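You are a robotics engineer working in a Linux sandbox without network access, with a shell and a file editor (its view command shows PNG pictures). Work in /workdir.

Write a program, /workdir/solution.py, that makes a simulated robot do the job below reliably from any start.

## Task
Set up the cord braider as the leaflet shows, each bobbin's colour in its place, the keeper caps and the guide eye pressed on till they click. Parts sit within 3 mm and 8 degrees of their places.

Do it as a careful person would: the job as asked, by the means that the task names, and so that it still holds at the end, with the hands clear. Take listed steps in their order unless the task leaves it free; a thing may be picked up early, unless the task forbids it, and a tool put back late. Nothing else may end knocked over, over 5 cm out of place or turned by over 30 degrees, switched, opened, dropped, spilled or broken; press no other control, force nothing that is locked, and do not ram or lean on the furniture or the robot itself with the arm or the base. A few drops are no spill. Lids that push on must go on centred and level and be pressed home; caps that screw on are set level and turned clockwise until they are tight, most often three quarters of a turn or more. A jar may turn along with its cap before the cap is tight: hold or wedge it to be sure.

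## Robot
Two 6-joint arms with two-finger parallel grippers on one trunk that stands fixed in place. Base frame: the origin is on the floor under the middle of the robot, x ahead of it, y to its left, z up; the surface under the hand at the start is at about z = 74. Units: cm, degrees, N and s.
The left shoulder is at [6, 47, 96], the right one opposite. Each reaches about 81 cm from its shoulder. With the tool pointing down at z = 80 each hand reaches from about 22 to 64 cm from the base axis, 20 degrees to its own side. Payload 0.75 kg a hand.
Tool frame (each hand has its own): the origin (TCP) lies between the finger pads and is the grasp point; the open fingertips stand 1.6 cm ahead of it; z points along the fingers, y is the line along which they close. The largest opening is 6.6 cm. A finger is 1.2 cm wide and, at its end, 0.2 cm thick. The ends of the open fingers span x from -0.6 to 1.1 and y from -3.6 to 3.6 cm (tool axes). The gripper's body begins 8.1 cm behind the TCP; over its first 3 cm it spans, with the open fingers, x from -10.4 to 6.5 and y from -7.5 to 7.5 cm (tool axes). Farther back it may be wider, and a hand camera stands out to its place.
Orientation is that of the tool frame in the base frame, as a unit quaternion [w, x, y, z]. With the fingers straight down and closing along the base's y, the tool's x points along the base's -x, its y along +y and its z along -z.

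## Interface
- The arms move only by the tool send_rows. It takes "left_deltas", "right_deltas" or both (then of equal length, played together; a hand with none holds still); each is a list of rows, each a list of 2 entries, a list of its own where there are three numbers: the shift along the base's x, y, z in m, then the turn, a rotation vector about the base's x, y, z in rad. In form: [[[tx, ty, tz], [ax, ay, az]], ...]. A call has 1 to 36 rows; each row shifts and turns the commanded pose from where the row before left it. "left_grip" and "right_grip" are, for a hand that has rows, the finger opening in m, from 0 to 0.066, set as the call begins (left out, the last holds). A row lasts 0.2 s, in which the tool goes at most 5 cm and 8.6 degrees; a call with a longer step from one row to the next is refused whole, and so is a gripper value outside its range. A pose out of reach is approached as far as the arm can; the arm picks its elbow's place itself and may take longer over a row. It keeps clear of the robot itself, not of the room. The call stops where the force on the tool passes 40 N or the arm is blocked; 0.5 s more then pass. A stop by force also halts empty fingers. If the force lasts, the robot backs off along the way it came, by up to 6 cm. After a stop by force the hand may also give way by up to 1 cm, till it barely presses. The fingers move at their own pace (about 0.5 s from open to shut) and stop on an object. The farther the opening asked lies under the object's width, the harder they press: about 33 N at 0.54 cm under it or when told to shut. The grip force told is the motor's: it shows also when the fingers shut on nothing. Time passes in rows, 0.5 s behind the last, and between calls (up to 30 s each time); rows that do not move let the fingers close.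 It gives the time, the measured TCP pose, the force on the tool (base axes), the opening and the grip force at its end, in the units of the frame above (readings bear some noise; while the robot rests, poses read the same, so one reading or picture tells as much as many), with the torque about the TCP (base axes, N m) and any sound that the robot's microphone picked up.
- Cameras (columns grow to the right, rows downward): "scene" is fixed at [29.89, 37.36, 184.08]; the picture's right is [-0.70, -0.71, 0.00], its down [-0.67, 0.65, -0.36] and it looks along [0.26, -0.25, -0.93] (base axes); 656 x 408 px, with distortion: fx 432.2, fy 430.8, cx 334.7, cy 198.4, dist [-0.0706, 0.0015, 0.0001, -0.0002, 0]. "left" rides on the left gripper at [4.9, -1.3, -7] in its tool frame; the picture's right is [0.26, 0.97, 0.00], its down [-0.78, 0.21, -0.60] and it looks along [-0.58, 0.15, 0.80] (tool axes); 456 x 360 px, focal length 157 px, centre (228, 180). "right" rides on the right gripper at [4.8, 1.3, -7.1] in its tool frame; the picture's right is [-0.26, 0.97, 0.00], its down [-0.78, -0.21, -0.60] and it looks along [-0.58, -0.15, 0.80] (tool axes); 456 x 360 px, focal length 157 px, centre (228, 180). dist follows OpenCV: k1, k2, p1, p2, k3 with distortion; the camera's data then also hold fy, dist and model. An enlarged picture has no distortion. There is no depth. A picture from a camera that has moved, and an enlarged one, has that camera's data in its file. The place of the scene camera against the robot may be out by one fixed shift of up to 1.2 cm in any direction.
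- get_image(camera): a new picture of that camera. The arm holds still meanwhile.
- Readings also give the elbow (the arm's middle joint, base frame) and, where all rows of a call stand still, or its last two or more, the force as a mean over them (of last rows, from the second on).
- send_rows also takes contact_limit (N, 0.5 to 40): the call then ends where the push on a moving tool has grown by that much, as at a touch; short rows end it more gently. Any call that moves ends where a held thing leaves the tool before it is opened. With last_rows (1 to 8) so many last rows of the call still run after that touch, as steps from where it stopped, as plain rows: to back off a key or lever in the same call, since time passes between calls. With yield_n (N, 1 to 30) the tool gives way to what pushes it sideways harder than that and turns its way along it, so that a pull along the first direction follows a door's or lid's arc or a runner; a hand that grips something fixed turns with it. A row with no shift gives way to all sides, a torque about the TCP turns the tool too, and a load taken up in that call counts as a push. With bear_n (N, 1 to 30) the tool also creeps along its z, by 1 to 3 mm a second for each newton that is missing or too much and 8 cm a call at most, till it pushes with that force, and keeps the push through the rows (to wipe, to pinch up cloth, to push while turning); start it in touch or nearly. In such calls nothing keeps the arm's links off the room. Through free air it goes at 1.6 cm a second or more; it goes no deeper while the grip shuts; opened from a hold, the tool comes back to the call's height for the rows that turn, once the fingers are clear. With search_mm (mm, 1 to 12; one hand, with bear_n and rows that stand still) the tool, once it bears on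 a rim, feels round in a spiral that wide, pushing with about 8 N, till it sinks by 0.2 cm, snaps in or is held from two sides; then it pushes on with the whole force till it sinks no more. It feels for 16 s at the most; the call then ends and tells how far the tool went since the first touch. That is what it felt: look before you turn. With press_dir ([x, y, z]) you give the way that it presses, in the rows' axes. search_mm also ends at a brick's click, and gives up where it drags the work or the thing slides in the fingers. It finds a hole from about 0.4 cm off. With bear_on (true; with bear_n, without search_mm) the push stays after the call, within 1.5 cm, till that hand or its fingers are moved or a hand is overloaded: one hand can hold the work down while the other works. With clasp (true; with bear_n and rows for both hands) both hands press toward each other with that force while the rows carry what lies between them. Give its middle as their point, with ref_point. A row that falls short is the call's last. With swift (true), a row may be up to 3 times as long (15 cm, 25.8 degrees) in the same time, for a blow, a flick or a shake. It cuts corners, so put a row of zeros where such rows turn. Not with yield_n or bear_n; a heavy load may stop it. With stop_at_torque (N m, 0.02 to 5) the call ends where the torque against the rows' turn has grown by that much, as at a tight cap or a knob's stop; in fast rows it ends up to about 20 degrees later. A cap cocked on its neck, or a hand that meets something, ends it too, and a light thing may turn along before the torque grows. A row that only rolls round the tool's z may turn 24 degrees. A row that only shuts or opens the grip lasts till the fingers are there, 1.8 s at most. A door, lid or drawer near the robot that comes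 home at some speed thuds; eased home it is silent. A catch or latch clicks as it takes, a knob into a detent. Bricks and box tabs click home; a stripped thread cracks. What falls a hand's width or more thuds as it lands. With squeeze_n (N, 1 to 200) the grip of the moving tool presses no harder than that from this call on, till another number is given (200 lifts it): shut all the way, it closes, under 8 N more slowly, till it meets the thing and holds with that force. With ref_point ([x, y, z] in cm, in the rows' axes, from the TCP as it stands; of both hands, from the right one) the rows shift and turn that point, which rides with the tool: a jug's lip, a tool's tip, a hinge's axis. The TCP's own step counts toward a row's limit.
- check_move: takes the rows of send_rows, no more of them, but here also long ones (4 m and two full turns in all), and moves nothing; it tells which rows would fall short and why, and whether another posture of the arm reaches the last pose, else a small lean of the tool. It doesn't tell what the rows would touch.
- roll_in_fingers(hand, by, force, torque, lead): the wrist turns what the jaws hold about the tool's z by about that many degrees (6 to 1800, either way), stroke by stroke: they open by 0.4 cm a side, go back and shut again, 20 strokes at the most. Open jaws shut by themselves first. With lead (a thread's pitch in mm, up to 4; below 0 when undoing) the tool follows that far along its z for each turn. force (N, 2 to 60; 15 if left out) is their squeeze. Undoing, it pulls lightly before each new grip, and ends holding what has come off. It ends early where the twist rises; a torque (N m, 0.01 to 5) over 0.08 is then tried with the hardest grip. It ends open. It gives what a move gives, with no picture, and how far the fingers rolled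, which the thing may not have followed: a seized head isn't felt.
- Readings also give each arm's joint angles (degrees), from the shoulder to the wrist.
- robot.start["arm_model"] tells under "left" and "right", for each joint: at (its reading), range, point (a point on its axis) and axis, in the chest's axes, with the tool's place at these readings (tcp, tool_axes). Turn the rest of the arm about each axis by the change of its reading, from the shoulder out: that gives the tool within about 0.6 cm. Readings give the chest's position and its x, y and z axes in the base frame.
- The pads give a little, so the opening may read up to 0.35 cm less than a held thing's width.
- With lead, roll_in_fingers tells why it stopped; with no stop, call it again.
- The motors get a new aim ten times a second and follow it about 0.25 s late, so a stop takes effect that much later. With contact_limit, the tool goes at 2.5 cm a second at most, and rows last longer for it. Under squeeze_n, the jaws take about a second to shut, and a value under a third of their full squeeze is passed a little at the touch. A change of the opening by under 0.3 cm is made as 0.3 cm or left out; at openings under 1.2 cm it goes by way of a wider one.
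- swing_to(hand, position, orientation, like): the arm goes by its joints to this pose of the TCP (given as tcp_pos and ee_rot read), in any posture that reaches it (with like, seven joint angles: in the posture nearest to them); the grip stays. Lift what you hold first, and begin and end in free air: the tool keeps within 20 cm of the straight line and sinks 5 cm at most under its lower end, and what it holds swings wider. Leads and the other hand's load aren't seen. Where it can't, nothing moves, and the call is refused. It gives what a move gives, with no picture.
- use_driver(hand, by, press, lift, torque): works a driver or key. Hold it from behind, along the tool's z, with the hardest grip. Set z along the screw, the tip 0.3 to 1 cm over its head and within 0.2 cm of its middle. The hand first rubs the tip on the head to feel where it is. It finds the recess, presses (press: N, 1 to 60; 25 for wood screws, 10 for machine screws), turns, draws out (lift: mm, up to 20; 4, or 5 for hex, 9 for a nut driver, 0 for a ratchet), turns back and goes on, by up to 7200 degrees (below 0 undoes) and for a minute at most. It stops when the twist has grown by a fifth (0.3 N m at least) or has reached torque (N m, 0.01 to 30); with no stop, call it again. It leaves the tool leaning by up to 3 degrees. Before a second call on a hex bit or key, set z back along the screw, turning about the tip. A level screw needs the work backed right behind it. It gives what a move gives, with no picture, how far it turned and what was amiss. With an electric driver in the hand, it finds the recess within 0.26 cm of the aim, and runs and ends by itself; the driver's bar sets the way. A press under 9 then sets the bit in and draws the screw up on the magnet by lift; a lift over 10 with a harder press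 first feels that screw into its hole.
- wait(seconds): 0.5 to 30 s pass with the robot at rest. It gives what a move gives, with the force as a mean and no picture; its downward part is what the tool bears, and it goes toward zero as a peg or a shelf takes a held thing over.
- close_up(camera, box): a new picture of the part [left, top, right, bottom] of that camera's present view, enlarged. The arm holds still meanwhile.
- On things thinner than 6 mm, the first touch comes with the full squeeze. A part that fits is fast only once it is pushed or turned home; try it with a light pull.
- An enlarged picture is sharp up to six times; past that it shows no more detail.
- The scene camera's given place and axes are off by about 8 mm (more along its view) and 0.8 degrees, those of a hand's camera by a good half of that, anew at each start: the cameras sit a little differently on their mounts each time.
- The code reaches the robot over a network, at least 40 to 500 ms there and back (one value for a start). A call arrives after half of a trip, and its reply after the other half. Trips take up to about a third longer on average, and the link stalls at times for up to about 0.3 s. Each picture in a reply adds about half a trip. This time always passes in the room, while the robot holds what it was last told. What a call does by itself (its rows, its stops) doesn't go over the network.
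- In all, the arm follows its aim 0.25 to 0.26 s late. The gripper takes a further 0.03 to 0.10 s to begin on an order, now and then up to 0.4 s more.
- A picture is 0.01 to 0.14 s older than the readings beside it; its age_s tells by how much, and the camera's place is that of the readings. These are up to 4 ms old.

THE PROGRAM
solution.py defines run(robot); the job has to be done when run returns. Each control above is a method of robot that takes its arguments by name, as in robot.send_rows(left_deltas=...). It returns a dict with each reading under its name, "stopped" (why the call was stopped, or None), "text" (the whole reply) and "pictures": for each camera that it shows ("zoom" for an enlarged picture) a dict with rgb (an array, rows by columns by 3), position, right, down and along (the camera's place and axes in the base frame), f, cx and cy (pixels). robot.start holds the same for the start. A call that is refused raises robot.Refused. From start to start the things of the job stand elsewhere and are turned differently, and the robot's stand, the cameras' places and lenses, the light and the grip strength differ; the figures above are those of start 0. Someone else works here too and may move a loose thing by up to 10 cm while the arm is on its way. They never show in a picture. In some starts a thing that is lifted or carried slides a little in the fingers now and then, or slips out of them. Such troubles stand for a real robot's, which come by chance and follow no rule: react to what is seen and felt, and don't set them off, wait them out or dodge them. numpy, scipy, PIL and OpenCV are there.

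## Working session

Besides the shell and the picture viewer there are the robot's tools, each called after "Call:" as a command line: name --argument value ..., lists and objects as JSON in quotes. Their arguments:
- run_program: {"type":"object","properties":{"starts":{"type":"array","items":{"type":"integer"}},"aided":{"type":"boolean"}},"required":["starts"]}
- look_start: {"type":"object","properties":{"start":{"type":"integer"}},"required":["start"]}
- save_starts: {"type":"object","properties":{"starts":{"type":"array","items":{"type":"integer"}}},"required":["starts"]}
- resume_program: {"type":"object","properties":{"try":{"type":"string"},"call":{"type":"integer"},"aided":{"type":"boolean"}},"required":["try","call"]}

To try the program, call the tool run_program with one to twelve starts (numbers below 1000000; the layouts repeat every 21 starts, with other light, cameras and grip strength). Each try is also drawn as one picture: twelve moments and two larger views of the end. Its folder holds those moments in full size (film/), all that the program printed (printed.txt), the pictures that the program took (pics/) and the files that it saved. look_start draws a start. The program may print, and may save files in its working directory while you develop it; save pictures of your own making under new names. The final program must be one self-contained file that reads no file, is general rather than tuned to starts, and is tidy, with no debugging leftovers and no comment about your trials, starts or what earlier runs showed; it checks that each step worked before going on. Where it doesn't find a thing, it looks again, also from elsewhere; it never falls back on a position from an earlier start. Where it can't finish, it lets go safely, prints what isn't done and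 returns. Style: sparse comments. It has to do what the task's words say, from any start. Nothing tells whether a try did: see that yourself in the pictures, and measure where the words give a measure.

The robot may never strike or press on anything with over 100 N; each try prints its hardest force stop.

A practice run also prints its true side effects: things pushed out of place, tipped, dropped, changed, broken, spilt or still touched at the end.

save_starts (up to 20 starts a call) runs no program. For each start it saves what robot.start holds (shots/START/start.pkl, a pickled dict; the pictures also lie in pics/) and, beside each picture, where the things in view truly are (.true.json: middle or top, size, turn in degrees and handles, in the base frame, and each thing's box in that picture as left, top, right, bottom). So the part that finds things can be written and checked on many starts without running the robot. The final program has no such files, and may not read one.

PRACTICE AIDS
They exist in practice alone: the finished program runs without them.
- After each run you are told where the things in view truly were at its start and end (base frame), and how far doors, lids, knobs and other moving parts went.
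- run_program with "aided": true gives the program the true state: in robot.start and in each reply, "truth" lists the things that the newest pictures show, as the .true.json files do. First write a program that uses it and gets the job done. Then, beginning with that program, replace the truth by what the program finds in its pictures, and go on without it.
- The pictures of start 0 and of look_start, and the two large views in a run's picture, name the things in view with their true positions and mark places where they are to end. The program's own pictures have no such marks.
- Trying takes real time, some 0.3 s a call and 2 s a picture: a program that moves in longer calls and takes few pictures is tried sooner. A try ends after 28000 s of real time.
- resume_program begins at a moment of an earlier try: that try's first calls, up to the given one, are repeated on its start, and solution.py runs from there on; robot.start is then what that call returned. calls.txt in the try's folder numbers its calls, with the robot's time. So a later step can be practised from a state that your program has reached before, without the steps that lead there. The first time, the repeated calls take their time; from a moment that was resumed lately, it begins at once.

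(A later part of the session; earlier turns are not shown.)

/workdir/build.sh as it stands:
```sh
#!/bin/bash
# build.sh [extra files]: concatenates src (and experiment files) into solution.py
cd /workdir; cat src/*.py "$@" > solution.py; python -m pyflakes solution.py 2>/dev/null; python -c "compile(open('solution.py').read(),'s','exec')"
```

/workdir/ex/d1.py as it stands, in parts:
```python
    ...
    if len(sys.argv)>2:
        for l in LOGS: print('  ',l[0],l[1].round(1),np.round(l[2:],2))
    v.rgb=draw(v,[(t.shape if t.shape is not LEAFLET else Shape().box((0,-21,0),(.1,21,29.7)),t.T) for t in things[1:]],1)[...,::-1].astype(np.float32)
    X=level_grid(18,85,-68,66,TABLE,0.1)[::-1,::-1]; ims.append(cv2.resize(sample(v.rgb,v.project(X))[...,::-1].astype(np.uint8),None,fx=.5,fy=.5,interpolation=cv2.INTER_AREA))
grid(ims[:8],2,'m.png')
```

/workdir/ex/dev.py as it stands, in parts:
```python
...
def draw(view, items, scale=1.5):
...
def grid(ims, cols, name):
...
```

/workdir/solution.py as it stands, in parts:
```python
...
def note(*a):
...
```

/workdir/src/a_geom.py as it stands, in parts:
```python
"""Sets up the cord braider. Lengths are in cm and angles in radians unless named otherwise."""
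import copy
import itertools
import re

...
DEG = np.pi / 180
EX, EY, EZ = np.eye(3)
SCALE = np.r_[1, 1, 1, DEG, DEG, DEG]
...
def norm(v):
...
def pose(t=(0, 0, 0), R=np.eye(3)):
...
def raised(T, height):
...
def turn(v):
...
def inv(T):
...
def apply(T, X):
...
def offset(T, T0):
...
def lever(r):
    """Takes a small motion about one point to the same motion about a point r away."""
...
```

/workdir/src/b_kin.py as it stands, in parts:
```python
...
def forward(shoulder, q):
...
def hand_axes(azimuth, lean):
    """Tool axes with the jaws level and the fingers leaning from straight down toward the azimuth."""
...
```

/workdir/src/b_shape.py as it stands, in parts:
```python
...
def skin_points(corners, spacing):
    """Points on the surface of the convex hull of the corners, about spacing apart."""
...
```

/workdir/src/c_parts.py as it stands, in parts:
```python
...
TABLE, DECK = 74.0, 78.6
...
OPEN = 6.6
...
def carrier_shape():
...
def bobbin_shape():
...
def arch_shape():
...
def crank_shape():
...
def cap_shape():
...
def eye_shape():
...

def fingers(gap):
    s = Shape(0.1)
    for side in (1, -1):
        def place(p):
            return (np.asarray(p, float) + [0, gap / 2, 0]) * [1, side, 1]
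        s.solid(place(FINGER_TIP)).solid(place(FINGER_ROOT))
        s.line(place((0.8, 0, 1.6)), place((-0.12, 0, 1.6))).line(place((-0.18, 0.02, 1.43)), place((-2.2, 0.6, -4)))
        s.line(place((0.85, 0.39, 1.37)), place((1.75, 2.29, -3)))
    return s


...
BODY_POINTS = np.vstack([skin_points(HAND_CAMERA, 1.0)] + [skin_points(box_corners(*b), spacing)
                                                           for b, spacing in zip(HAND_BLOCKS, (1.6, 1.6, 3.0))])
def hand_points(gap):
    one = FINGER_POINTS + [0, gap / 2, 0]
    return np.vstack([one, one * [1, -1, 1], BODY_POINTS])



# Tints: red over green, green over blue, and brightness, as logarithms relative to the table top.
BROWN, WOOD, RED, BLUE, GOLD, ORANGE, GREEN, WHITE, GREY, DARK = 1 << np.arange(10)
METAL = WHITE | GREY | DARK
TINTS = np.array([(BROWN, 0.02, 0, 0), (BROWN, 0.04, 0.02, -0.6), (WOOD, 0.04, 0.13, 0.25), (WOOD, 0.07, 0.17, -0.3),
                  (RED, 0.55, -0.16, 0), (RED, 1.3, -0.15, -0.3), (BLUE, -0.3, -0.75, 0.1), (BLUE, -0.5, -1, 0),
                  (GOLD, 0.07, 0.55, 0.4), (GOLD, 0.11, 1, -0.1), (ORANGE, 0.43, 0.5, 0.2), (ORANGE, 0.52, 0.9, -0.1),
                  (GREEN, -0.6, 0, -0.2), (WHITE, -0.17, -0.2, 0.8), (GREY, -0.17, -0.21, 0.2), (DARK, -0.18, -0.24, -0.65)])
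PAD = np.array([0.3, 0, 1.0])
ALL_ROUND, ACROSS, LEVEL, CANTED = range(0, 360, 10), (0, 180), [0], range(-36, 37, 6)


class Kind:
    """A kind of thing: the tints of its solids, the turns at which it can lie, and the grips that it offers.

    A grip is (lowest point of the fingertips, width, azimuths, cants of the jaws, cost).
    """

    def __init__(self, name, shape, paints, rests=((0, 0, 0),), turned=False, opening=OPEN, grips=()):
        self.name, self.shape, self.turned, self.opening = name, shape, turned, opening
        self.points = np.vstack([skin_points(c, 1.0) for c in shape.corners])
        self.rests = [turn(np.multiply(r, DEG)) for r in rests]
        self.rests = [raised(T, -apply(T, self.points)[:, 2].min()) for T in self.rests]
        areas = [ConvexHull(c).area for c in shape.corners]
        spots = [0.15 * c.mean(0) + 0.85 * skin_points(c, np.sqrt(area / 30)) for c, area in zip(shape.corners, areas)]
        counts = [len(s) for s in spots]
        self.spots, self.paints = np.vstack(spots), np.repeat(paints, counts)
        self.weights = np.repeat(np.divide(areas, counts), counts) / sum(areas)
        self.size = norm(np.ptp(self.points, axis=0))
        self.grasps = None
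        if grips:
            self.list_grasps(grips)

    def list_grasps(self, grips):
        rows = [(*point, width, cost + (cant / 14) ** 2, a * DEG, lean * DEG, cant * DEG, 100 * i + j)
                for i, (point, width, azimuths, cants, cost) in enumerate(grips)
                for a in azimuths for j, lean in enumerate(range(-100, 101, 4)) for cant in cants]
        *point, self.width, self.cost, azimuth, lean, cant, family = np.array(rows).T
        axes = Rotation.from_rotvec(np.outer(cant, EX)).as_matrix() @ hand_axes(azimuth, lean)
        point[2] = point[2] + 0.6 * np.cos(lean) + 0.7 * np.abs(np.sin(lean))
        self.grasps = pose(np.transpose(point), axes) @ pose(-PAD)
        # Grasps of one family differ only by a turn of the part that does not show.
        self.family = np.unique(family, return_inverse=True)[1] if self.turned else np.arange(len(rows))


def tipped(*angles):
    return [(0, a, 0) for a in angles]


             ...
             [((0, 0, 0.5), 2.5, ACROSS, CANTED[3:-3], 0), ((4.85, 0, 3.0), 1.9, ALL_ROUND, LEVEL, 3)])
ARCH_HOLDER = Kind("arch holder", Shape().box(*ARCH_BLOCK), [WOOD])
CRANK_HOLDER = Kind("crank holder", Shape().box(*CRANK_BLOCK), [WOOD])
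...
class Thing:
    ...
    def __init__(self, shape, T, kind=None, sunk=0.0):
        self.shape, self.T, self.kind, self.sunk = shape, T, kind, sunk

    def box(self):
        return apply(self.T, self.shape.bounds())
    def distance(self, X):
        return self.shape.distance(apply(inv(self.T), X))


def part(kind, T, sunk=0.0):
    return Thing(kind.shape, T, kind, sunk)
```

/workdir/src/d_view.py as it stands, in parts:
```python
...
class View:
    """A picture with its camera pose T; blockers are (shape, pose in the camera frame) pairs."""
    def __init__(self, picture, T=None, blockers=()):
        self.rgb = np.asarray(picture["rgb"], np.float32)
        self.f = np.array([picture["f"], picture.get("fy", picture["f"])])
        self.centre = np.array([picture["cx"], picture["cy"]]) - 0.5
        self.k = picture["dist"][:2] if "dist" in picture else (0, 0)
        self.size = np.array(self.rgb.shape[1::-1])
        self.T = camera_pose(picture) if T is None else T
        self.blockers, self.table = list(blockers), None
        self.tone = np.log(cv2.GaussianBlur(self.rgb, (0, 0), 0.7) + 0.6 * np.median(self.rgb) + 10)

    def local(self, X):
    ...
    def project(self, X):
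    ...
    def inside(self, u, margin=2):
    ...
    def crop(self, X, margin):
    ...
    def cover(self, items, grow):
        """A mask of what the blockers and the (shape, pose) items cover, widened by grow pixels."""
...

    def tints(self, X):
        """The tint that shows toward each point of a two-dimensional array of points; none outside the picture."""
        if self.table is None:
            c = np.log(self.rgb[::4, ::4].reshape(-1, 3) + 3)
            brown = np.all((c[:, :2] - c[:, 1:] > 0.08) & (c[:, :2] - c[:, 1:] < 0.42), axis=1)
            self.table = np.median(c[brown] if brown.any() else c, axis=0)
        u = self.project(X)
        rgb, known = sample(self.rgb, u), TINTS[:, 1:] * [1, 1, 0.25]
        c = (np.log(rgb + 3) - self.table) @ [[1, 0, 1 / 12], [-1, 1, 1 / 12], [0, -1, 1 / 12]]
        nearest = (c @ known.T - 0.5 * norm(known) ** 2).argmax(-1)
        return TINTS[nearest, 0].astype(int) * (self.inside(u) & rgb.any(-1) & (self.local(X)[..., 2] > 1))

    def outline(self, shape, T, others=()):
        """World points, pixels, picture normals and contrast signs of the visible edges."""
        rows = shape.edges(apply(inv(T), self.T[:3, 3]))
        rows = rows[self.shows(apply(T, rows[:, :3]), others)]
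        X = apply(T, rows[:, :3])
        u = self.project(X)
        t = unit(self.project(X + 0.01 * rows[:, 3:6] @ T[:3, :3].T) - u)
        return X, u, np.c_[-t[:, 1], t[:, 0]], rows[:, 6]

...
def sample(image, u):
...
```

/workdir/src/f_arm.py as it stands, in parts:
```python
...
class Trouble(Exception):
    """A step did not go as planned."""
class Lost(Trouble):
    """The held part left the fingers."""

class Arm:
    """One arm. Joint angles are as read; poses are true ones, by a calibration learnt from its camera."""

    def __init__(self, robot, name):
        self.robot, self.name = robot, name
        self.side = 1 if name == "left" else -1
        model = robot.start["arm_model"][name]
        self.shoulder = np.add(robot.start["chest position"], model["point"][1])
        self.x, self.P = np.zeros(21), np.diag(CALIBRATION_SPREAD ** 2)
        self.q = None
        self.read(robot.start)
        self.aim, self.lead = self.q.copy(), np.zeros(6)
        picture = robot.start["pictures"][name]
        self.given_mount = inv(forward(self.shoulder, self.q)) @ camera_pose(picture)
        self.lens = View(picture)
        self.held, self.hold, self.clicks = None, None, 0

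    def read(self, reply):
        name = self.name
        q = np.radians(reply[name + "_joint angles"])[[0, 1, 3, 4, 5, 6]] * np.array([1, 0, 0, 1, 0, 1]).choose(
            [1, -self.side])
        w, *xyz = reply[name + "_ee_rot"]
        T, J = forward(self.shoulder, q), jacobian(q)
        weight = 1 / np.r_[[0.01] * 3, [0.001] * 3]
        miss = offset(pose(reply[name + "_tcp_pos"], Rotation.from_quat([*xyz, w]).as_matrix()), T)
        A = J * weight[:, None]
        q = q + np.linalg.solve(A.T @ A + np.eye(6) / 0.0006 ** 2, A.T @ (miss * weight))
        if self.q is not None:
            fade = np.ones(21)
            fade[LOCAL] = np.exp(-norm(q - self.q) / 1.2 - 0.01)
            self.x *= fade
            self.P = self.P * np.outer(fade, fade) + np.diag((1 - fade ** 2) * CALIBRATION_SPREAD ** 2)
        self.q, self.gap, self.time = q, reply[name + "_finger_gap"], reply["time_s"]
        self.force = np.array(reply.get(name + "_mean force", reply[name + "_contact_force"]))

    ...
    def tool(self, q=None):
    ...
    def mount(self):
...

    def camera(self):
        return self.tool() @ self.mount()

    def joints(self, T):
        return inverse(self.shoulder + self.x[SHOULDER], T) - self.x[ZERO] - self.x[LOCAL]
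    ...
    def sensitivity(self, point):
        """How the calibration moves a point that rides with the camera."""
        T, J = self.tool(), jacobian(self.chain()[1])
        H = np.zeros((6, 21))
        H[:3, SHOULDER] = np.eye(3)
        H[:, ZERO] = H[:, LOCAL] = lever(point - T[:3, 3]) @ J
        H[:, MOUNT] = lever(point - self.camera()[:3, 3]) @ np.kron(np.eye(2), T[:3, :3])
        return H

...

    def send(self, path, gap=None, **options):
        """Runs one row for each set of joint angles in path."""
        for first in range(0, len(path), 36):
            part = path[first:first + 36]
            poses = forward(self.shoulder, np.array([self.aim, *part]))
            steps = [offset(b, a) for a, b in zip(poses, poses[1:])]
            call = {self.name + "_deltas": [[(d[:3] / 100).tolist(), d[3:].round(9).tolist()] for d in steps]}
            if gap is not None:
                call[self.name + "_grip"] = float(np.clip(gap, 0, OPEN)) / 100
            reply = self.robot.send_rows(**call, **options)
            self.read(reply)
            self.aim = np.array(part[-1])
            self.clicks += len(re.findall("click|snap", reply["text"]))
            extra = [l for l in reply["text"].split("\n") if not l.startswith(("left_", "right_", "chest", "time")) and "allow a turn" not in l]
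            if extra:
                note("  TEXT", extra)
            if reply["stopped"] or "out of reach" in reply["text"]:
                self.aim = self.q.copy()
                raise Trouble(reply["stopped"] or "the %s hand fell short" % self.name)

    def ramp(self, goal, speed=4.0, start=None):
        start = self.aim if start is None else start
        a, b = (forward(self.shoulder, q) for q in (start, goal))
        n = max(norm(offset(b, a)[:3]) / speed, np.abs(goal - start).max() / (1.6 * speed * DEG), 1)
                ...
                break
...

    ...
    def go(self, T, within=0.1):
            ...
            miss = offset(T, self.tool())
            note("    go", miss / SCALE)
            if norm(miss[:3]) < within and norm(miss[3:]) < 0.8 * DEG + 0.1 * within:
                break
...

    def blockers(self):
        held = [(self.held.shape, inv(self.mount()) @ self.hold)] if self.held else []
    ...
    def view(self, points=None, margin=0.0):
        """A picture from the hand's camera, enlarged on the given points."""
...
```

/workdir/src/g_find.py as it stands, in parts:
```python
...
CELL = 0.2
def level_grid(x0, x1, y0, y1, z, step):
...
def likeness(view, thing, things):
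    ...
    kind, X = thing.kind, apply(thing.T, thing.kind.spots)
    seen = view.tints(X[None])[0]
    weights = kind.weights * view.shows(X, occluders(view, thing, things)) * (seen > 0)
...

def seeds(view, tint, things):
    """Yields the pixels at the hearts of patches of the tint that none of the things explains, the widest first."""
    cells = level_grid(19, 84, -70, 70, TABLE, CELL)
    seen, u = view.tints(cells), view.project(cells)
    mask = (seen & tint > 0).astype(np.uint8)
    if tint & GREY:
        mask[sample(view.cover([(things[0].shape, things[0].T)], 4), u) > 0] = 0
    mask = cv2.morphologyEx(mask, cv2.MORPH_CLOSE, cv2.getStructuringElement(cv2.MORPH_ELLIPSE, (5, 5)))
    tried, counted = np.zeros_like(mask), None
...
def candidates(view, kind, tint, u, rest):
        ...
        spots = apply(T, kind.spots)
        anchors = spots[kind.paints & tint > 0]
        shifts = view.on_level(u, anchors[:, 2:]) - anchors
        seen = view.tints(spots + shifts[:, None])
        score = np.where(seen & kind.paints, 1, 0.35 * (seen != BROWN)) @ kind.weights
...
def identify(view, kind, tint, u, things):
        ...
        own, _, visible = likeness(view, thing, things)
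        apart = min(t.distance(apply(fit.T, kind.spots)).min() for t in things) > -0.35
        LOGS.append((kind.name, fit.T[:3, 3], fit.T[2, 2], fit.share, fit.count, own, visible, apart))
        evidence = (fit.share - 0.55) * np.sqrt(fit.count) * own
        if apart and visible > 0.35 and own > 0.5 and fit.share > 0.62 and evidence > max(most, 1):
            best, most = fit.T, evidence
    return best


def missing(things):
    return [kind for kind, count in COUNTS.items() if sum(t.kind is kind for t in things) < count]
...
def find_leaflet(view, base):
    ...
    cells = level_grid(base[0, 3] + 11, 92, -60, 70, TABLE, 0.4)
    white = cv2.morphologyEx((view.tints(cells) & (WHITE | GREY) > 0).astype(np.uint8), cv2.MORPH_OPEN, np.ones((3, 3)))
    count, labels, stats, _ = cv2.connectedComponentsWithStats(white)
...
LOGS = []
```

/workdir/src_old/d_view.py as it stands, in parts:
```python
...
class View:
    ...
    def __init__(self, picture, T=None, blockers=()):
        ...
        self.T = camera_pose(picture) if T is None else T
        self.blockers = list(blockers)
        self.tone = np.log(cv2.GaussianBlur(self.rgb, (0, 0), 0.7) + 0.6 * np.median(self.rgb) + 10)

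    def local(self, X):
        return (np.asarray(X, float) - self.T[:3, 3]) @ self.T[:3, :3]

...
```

```bash
cd /workdir; python - <<'E'
s=open('src/d_view.py').read()
old=s[s.index("    def tints(self, X):"):s.index("    def outline(")]
new='''    def tints(self, u):
        """The tint at each of a two-dimensional array of pixels; none outside the picture."""
        rgb, known = sample(self.rgb, u), TINTS[:, 1:] * [1, 1, 0.25]
        c = (np.log(rgb + 3) - self.table) @ [[1, 0, 1 / 12], [-1, 1, 1 / 12], [0, -1, 1 / 12]]
        nearest = (c @ known.T - 0.5 * norm(known) ** 2).argmax(-1)
        return TINTS[nearest, 0].astype(int) * (self.inside(u) & rgb.any(-1))

'''
s=s.replace(old,new)
s=s.replace("""        self.blockers, self.table = list(blockers), None
""","""        self.blockers = list(blockers)
        c = np.log(self.rgb[::4, ::4].reshape(-1, 3) + 3)
        brown = np.all((c[:, :2] - c[:, 1:] > 0.08) & (c[:, :2] - c[:, 1:] < 0.42), axis=1)
        self.table = np.median(c[brown] if brown.any() else c, axis=0)
""")
open('src/d_view.py','w').write(s)

s=open('src/g_find.py').read()
s=s.replace("seen = view.tints(X[None])[0]","seen = view.tints(view.project(X[None]))[0]")
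s=s.replace("""    cells = level_grid(19, 84, -70, 70, TABLE, CELL)
    seen, u = view.tints(cells), view.project(cells)
    mask = (seen & tint > 0).astype(np.uint8)
    if tint & GREY:
        mask[sample(view.cover([(things[0].shape, things[0].T)], 4), u) > 0] = 0
""","""    u = view.project(level_grid(19, 84, -70, 70, TABLE, CELL))
    mask = (view.tints(u) & tint > 0).astype(np.uint8)
    if tint & (GREY | DARK):
        mask[sample(view.cover([(things[0].shape, things[0].T)], 4), u) > 0] = 0
""")
s=s.replace("""        anchors = spots[kind.paints & tint > 0]
        shifts""","""        anchors = spots[kind.paints & tint > 0]
        anchors = np.vstack([anchors[::2], (anchors[1::2] + anchors.mean(0)) / 2, anchors.mean(0)])
        shifts""")
s=s.replace("seen = view.tints(spots + shifts[:, None])","seen = view.tints(view.project(spots + shifts[:, None]))")
s=s.replace("(view.tints(cells) & (WHITE","(view.tints(view.project(cells)) & (WHITE")
s=s.replace("def seeds(",'''def overflow(view, thing, things):
    """The share of a rim round the thing's picture that has the thing's tints with nothing else to explain them."""
    item, width = [(thing.shape, thing.T)], int(0.3 * view.f[0] / norm(view.local(thing.T[:3, 3]))) + 1
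    rim = view.cover(item, 2 * width) > view.cover(item, width) + view.cover([(t.shape, t.T) for t in things], width)
    if not rim.any():
        return 0.0
    return np.mean(view.tints(np.argwhere(rim)[None, ::3, ::-1]) & np.bitwise_or.reduce(thing.kind.paints) > 0)


def seeds(''')
old=s[s.index("        apart = min("):s.index("    return best\n\n\ndef missing")]
new='''        apart = min(t.distance(apply(fit.T, kind.spots)).min() for t in things) > -0.35
        spill = overflow(near, thing, things)
        LOGS.append((kind.name, fit.T, fit.share, fit.count, own, visible, apart, spill))
        evidence = (fit.share - 0.5) * np.sqrt(fit.count) * (own - spill) * (1 if fit.T[2, 2] > 0.9 else 0.8)
        if apart and visible > 0.5 and own > 0.5 and spill < 0.3 and evidence > max(most, 0.8):
            best, most = fit.T, evidence
'''
s=s.replace(old,new)
open('src/g_find.py','w').write(s)
s=open('ex/d1.py').read()
s=s.replace("""        for l in LOGS: print('  ',l[0],l[1].round(1),np.round(l[2:],2))
""","""        for l in LOGS:
            if l[2]>.5 and l[5]>.3 and l[6] and (l[2]<.8 or l[7]>.1) and not (l[0]=='keeper cap' and l[1][2,2]<.5): print('  ',l[0],l[1][:3,3].round(1),round(l[1][2,2],1),np.round(l[2:],2))
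""")
s=s.replace("    v.rgb=draw(","""    for t in things[2:]:
        if t.T[2,2]<.9: crops.append(cv2.resize(draw(v.crop(t.box(),12),[(t.shape,t.T)],2),None,fx=1,fy=1))
    v.rgb=draw(""").replace("ims=[]","ims=[]; crops=[]")
s+="if crops: grid(crops,4,'c.png')\n"
open('ex/d1.py','w').write(s)
E
time python ex/d1.py '*' v | cut -c1-150
```

```text
015_start15 12s fits 60 missing [] maxerr 0.58 []
   blue bobbin [ 47.8 -21.8  75.9] -0.0 [  0.52 375.     0.66   1.     1.     0.  ]
   gold bobbin [ 78.7 -39.6  75.9] -0.0 [  0.54 377.     1.     1.     1.     0.77]
   carrier [60.8 13.4 76. ] -0.2 [  0.71 344.     0.93   1.     1.     0.02]
   carrier [38.9 45.3 76. ] -0.2 [  0.64 335.     0.87   1.     1.     0.03]
   carrier [31.8 25.  76. ] -0.2 [  0.69 347.     0.94   1.     1.     0.  ]
   carrier [70.2 39.7 74. ] 1.0 [  0.79 380.     0.95   1.     1.     0.  ]
   carrier [71.  40.6 74.2] 0.7 [  0.68 428.     0.87   1.     1.     0.04]
   carrier [69.3 38.4 76. ] -0.2 [  0.6  333.     0.96   1.     1.     0.04]
   guide eye [ 41.7 -17.2  75.7] -1.0 [  0.62 339.     0.98   1.     1.     0.  ]
016_start21 10s fits 46 missing [] maxerr 0.61 [('carrier', 99)]
   carrier [35.3 33.2 76. ] -0.2 [  0.61 466.     0.88   1.     1.     0.  ]
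   guide eye [ 53.  -17.7  75.7] -1.0 [  0.61 323.     0.98   1.     1.     0.  ]
016_start25 10s fits 44 missing [] maxerr 0.42 []
   gold bobbin [ 82.5 -44.5  75.9] 0.0 [  0.53 447.     1.     1.     1.     0.7 ]
   carrier [65.  33.6 76. ] -0.2 [  0.66 344.     0.94   1.     1.     0.  ]
   guide eye [ 43.  -11.7  76.7] -1.0 [  0.53 246.     1.     0.63   1.     0.  ]
016_start30 12s fits 64 missing [] maxerr 0.46 [('carrier', 101)]
   blue bobbin [ 78.8 -49.8  74. ] 1.0 [  0.55 371.     1.     1.     1.     0.77]
   blue bobbin [ 80.5 -48.9  75.9] -0.0 [  0.55 409.     0.93   1.     1.     0.67]
   gold bobbin [ 81.3 -34.5  75.9] 0.0 [  0.54 425.     0.8    1.     1.     0.61]
   gold bobbin [63.3 14.4 75.9] 0.0 [  0.67 202.     0.69   0.75   1.     0.  ]
   carrier [48.6 45.4 74.2] 0.7 [  0.52 394.     0.92   1.     1.     0.  ]
   carrier [47.8 44.8 75.9] -0.2 [  0.74 353.     1.     1.     1.     0.  ]
   guide eye [51.7 -3.7 76.2] -0.0 [  0.54 263.     0.99   0.86   1.     0.  ]
016_start31 10s fits 115 missing [] maxerr 0.23 [('carrier', 99), ('guide eye', 90)]
   blue bobbin [ 80.2 -65.7  75.9] 0.0 [  0.53 423.     0.62   1.     1.     0.49]
   blue bobbin [ 61.1 -53.5  75.9] -0.0 [  0.54 375.     0.78   1.     1.     0.  ]
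   carrier [34.5 23.5 74.2] 0.6 [  0.54 395.     0.87   1.     1.     0.  ]
   carrier [34.3 23.1 76. ] -0.2 [  0.7  364.     0.92   1.     1.     0.  ]
   guide eye [ 40.7 -17.2  79.8] -0.1 [  0.56 326.     0.6    0.98   1.     0.  ]
   guide eye [ 47.4 -29.   74. ] 1.0 [  0.64 275.     0.22   1.     1.     0.34]
   guide eye [ 47.8 -29.2  75.2] -0.0 [  0.66 317.     0.91   1.     1.     0.  ]
016_start33 8s fits 43 missing ['carrier'] maxerr 2.03 [('carrier', 51)]
   crank on its holder [ 57.9 -12.9  75.9] 1.0 [  0.59 981.     0.72   1.     1.     0.  ]
   blue bobbin [64.1  6.9 75.9] 0.0 [  0.51 374.     0.81   1.     1.     0.  ]
   gold bobbin [ 80.9 -25.3  74. ] 1.0 [  0.52 371.     1.     1.     1.     0.78]
   gold bobbin [59.1 12.7 75.9] -0.0 [  0.58 301.     0.79   0.91   1.     0.  ]
   carrier [30.2 24.4 76. ] -0.2 [  0.68 343.     0.93   1.     1.     0.  ]
   carrier [33.4 35.  76. ] -0.2 [  0.7  344.     0.95   1.     1.     0.03]
   carrier [52.3 52.3 74.2] 0.6 [  0.6  348.     0.75   0.93   1.     0.  ]
   guide eye [ 44.7 -17.   75.8] -1.0 [  0.62 325.     0.98   1.     1.     0.  ]
016_start35 9s fits 48 missing [] maxerr 0.24 []
   blue bobbin [ 81.7 -59.6  75.8] 0.0 [  0.64 450.     0.99   1.     1.     0.69]
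   gold bobbin [ 83.7 -45.7  75.9] 0.0 [  0.56 403.     1.     1.     1.     0.7 ]
   guide eye [ 44.3 -14.6  76.7] -1.0 [  0.56 244.     1.     0.63   1.     0.  ]
016_start39 7s fits 40 missing [] maxerr 0.27 []
   arch in its holder [61.6 19.3 74.5] 1.0 [  0.79 675.     0.74   1.     1.     0.  ]
   blue bobbin [ 78.3 -72.8  75.9] 0.0 [  0.68 449.     1.     1.     1.     0.9 ]
   gold bobbin [ 82.8 -55.3  75.9] -0.0 [  0.61 415.     0.97   1.     1.     0.68]
   guide eye [ 60.  -46.6  75.7] -1.0 [  0.53 268.     1.     0.93   1.     0.  ]
016_start49 10s fits 46 missing [] maxerr 0.46 []
   gold bobbin [ 82.9 -35.1  75.9] -0.0 [  0.6 419.    1.    1.    1.    0.7]
   carrier [50.7 27.4 74.2] 0.6 [  0.52 304.     0.84   0.92   1.     0.05]
   guide eye [62.   7.9 75.7] -1.0 [  0.61 326.     0.98   1.     1.     0.  ]
016_start53 11s fits 101 missing ['keeper cap'] maxerr 0.72 []
   blue bobbin [ 43.9 -51.2  75.9] 0.0 [  0.54 375.     0.68   1.     1.     0.  ]
   gold bobbin [ 82.6 -44.8  75.9] 0.0 [  0.53 380.     1.     1.     1.     0.72]
   guide eye [ 36.2 -23.5  75.7] -1.0 [  0.59 326.     0.97   1.     1.     0.  ]
016_start69 7s fits 41 missing [] maxerr 0.19 []
   gold bobbin [ 82.8 -40.2  75.9] -0.0 [  0.57 421.     1.     1.     1.     0.71]
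   guide eye [58.6 -5.2 75.7] -1.0 [  0.54 254.     0.99   0.86   1.     0.  ]
real	1m52.213s
user	1m52.124s
sys	0m2.631s
```

View /workdir/pics/c.png

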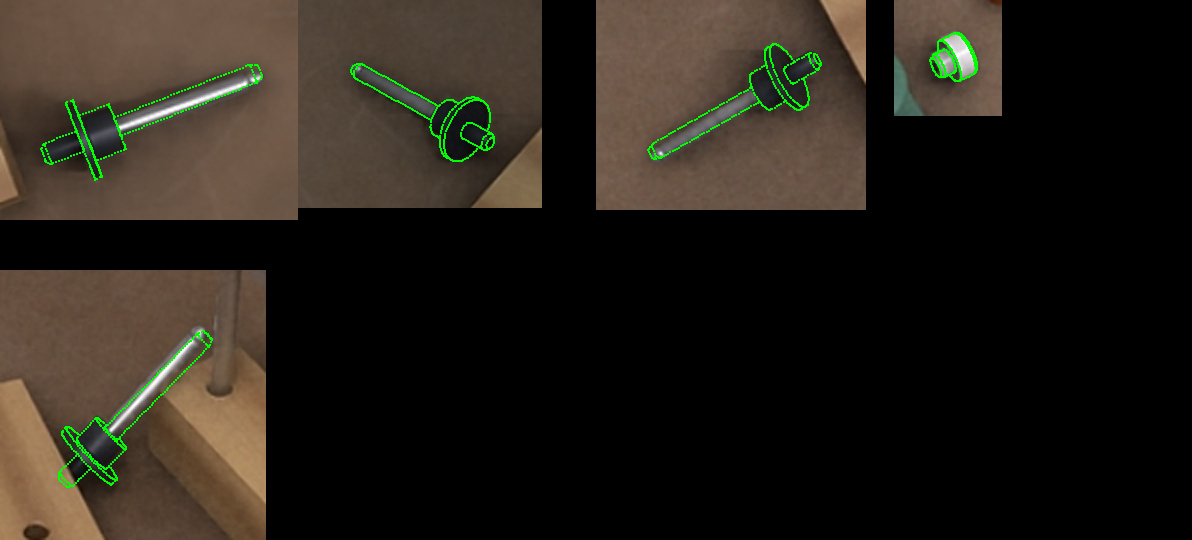

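```bash
cd /workdir
python - <<'E'
s=open('src/c_parts.py').read()
old=s[s.index("PAD = np.array"):s.index("ARCH_HOLDER =")]
new='''PAD = np.array([0.3, 0, 1.0])
ALL_ROUND, SIDEWAYS, ANY_WAY = range(0, 360, 10), range(-100, 101, 4), range(-180, 180, 4)


class Kind:
    """A kind of thing: the tints of its solids, how it can lie, the turns that leave it alike, and its grips.

    A grip is (lowest point of the fingertips, width, cost, azimuths, leans, cants of the jaws), in degrees.
    """

    def __init__(self, name, shape, paints, rests=((0, 0, 0),), turns=(0,), opening=OPEN, grips=()):
        self.name, self.shape, self.opening = name, shape, opening
        self.turns, self.turned = np.array([turn(a * DEG * EZ) for a in turns]), len(turns) > 2
        self.points = np.vstack([skin_points(c, 1.0) for c in shape.corners])
        self.size = norm(np.ptp(self.points, axis=0))
        self.rests = [turn(np.multiply(r, DEG)) for r in rests]
        self.rests = [raised(T, -apply(T, self.points)[:, 2].min()) for T in self.rests]
        areas = [ConvexHull(c).area for c in shape.corners]
        spots = [0.15 * c.mean(0) + 0.85 * skin_points(c, np.sqrt(area / 30)) for c, area in zip(shape.corners, areas)]
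        counts = [len(s) for s in spots]
        self.spots, self.paints = np.vstack(spots), np.repeat(paints, counts)
        self.weights = np.repeat(np.divide(areas, counts), counts) / sum(areas)
        self.loose = bool(grips)
        if grips:
            rows = [(*point, width, cost + (angles[2] / 14) ** 2, *np.radians(angles))
                    for point, width, cost, *ranges in grips for angles in itertools.product(*ranges)]
            x, y, z, self.width, self.cost, azimuth, lean, cant = np.array(rows).T
            axes = Rotation.from_rotvec(np.outer(cant, EX)).as_matrix() @ hand_axes(azimuth, lean)
            z = z + 0.6 * np.maximum(np.cos(lean), 0) + 0.7 * np.abs(np.sin(lean))
            self.grasps = pose(np.c_[x, y, z], axes) @ pose(-PAD)


def tipped(*angles):
    return [(0, a, 0) for a in angles]


CARRIER = Kind("carrier", carrier_shape(), [METAL, DARK, DARK, METAL], tipped(0, 49, 100), ALL_ROUND, 5.4,
               [((0, 0, z), 0.8, cost, [0], SIDEWAYS, [0]) for z, cost in ((3.7, 0), (5.6, 3))])
BOBBINS = {name: Kind(name + " bobbin", bobbin_shape(), [tint | WHITE, tint, tint | WHITE], tipped(0, 90, -90), ALL_ROUND,
                      OPEN, [((0, 0, 2.4), 3.8, 0, [0], SIDEWAYS, [0])])
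           for name, tint in (("blue", BLUE), ("red", RED), ("gold", GOLD))}
CAP = Kind("keeper cap", cap_shape(), [ORANGE], tipped(0, 90, 180), ALL_ROUND, 4.6,
           [((0, 0, 0.36), 1.9, 0, [0], ANY_WAY, [0])])
EYE = Kind("guide eye", eye_shape(), [WHITE | GREY] * 2, tipped(0, 90, 180), ALL_ROUND, 5.0,
           [((0, 0, 1.0), 2.36, 0, [0], ANY_WAY, [0])])
ARCH = Kind("guide arch", arch_shape(), [METAL] * 3, [(86, 0, 0), (180, 0, 0)], (0, 180), 6.0,
            [((x, 0, 12.2), 2.95, 0.2 * x * x, [0], range(-72, 73, 6), range(-36, 37, 6)) for x in range(-6, 7, 2)])
CRANK = Kind("crank", crank_shape(), [DARK | GREY, DARK | GREY, RED], [(0, 16, 0), (90, 0, 0), (-90, 0, 0)], (0,), 5.2,
             [((0, 0, 0.5), 2.55, 0, (0, 180), SIDEWAYS, range(-18, 19, 6)), ((4.85, 0, 3.0), 1.9, 3, ALL_ROUND, SIDEWAYS, [0])])
'''
s=s.replace(old,new).replace("tipped(0, 90, -90), ALL_ROUND,\n                      OPEN, [","tipped(0, 90), ALL_ROUND,\n                      OPEN, [")
s=s.replace("    return np.vstack([one, one * [1, -1, 1], BODY_POINTS])\n\n\n\n","    return np.vstack([one, one * [1, -1, 1], BODY_POINTS])\n\n\n")
s=s.replace("""        self.shape, self.T, self.kind, self.sunk = shape, T, kind, sunk
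""","""        self.shape, self.T, self.kind, self.sunk = shape, T, kind, sunk
        self.loose = kind is not None and kind.loose
""")
s=s.replace("""        return self.shape.distance(apply(inv(self.T), X))

""","""        return self.shape.distance(apply(inv(self.T), X))

    def spots(self):
        return apply(self.T, self.kind.spots)

    def upright(self):
        return self.T[2, 2] > 0.95

""")
s=s.rstrip('\n')+'\n\n\n'
open('src/c_parts.py','w').write(s)

s=open('src/d_view.py').read()
s=s.rstrip('\n')+'\n\n\n'
open('src/d_view.py','w').write(s)

s=open('src/f_arm.py').read()
s=s.replace('''class Arm:
''','''class Link:
    """The robot's controls. A click can be reported by any of them, so all replies are listened to."""

    def __init__(self, robot):
        self.robot, self.start, self.clicks = robot, robot.start, 0

    def call(self, control, **arguments):
        try:
            reply = getattr(self.robot, control)(**arguments)
        except self.robot.Refused as refusal:
            raise Trouble("refused: %s" % refusal)
        self.clicks += len(re.findall("heard.*(?:snap|click)", reply["text"]))
        heard(reply)  #D
        return reply

    def picture(self, camera, box=None):
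        if box is None:
            return self.call("get_image", camera=camera)["pictures"][camera]
        return self.call("close_up", camera=camera, box=np.round(box).astype(int).tolist())["pictures"]["zoom"]

    def view(self, camera, lens, points=None, margin=0.0):
        """A picture through the lens, enlarged on the points if there are any."""
        if points is None:
            return View(self.picture(camera), lens.T, lens.blockers)
        u = np.clip(lens.project(points), 0, lens.size)
        pad = margin * lens.f[0] / max(lens.local(points)[:, 2].min(), 3)
        half = lens.size / 2 * np.clip(((np.ptp(u, axis=0) + 2 * pad) / lens.size).max(), 1 / 6, 1)
        middle = np.clip((u.min(0) + u.max(0)) / 2, half, lens.size - half)
        return View(self.picture(camera, np.r_[middle - half, middle + half]), lens.T, lens.blockers)

    def mosaic(self, camera, lens, points):
        """One large picture, pieced together from a plain one and enlarged ones of the points."""
        spots, size = lens.project(points), (3.3 * lens.size).astype(int)
        n = (np.stack(np.meshgrid(*map(np.arange, size)), -1) + 0.5 - size / 2) / (3 * lens.f[0])
        rays = apply(lens.T, 100 * np.dstack([n, np.ones(size[::-1])]))
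        view = self.view(camera, lens)
        u = view.project(rays)
        rgb = sample(view.rgb, u) * view.inside(u, 1)[..., None]
        for cell in itertools.product(range(3), repeat=2):
            box = np.clip(np.array([np.subtract(cell, 0.03), np.add(cell, 1.03)]) / 3, 0, 1) * lens.size
            if np.all((spots > box[0]) & (spots < box[1]), axis=1).any():
                view = View(self.picture(camera, box.ravel()), lens.T)
                u = view.project(rays)
                inside = view.inside(u, 1) & rgb.any(-1)
                piece = sample(view.rgb, u)[inside]
                rgb[inside] = piece * np.median((rgb[inside][::16] + 1) / (piece[::16] + 1), axis=0)
        return View(dict(rgb=rgb, f=3 * lens.f[0], cx=size[0] / 2, cy=size[1] / 2), lens.T, lens.blockers)


class Arm:
''')
s=s.replace('''    def __init__(self, robot, name):
        self.robot, self.name = robot, name
''','''    def __init__(self, link, name):
        self.link, self.name = link, name
''').replace("robot.start[\"arm_model\"]","link.start[\"arm_model\"]").replace("np.add(robot.start","np.add(link.start").replace("self.read(robot.start)","self.read(link.start)").replace("picture = robot.start[","picture = link.start[")
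s=s.replace("""        self.lens = View(picture)
        self.held, self.hold, self.clicks = None, None, 0
""","""        self.first_view = View(picture)
        self.held, self.hold = None, None
""")
s=s.replace("""        self.q, self.gap, self.time = q, reply[name + "_finger_gap"], reply["time_s"]
""","""        self.q, self.gap = q, reply[name + "_finger_gap"]
""")
old=s[s.index("    def send(self"):s.index("    def ramp(")]
new='''    def send(self, path, gap=None):
        """Runs one row for each set of joint angles in path."""
        for first in range(0, len(path), 36):
            rows = path[first:first + 36]
            poses = forward(self.shoulder, np.array([self.aim, *rows]))
            steps = [offset(b, a) for a, b in zip(poses, poses[1:])]
            call = {self.name + "_deltas": [[(d[:3] / 100).tolist(), d[3:].round(9).tolist()] for d in steps]}
            if gap is not None:
                call[self.name + "_grip"] = gap / 100
            reply = self.link.call("send_rows", **call)
            self.read(reply)
            self.aim = np.array(rows[-1])
            if reply["stopped"] or "out of reach" in reply["text"]:
                self.aim, self.lead = self.q.copy(), np.zeros(6)
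                if self.held and "left the tool" in str(reply["stopped"]):
                    raise Lost("the %s slipped out of the fingers" % self.held.kind.name)
                raise Trouble(reply["stopped"] or "the %s hand fell short" % self.name)

'''
s=s.replace(old,new)
s=s.replace("""            note("    go", miss / SCALE)\n""","""            note("    go", miss / SCALE)  #D\n""")
old=s[s.index("    def blockers(self):"):]
new='''    def lens(self, q=None):
        """The hand's camera at these joint angles, with the fingers and what they hold before it."""
        lens, back = copy.copy(self.first_view), inv(self.mount())
        lens.T = self.tool(q) @ self.mount()
        lens.blockers = [(fingers(round(self.gap, 1)), back)] + ([(self.held.shape, back @ self.hold)] if self.held else [])
        return lens

    def view(self, points=None, margin=0.0):
        return self.link.view(self.name, self.lens(), points, margin)


'''
s=s.replace(old,new)
s=s.replace("""    def camera(self):
        return self.tool() @ self.mount()

""","").replace("lever(point - self.camera()[:3, 3])","lever(point - (T @ self.mount())[:3, 3])")
open('src/f_arm.py','w').write(s)
s=open('src/c_parts.py').read()
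s=s.replace("def fingers(gap):","@functools.cache\ndef fingers(gap):")
open('src/c_parts.py','w').write(s)
s=open('src/a_geom.py').read()
s=s.replace("import copy\n","import copy\nimport functools\n")
open('src/a_geom.py','w').write(s)
E
grep -n "heard" -r runs/015_start15/notes.txt | head -3; python --version; ls runs/015_start15 | grep -v dbg | head -30; head -c 600 runs/015_start15/calls.txt
```

```text
251:  TEXT ['heard: snap']
286:  TEXT ['heard: snap']
348:  TEXT ['heard: snap']
Python 3.13.15
calls.txt
ck119.pkl
ck142.pkl
ck193.pkl
ck219.pkl
ck243.pkl
ck270.pkl
ck29.pkl
ck329.pkl
ck369.pkl
ck409.pkl
ck438.pkl
ck465.pkl
ck63.pkl
ck93.pkl
film
film.png
frame.pkl
log.pkl
notes.txt
pics
printed.txt
raw.pkl
solution.py
survey.png
1 4.0 s send_rows
2 7.7 s send_rows
3 7.8 s get_image
4 8.0 s close_up
5 8.6 s get_image
6 8.8 s close_up
7 9.0 s close_up
8 9.2 s close_up
9 9.4 s close_up
10 9.6 s close_up
11 9.8 s close_up
12 10.0 s close_up
13 12.9 s get_image
14 18.6 s send_rows
15 18.8 s close_up
16 19.5 s close_up
17 24.8 s send_rows
18 24.9 s close_up
19 30.1 s send_rows
20 30.3 s close_up
21 35.5 s send_rows
22 42.5 s send_rows
23 42.7 s close_up
24 43.3 s close_up
25 48.2 s send_rows
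26 48.3 s close_up
27 52.6 s send_rows
28 52.7 s close_up
29 57.5 s send_rows
30 61.4 s send_rows
31 66.8 s send_rows
32 66.9 s close_
```

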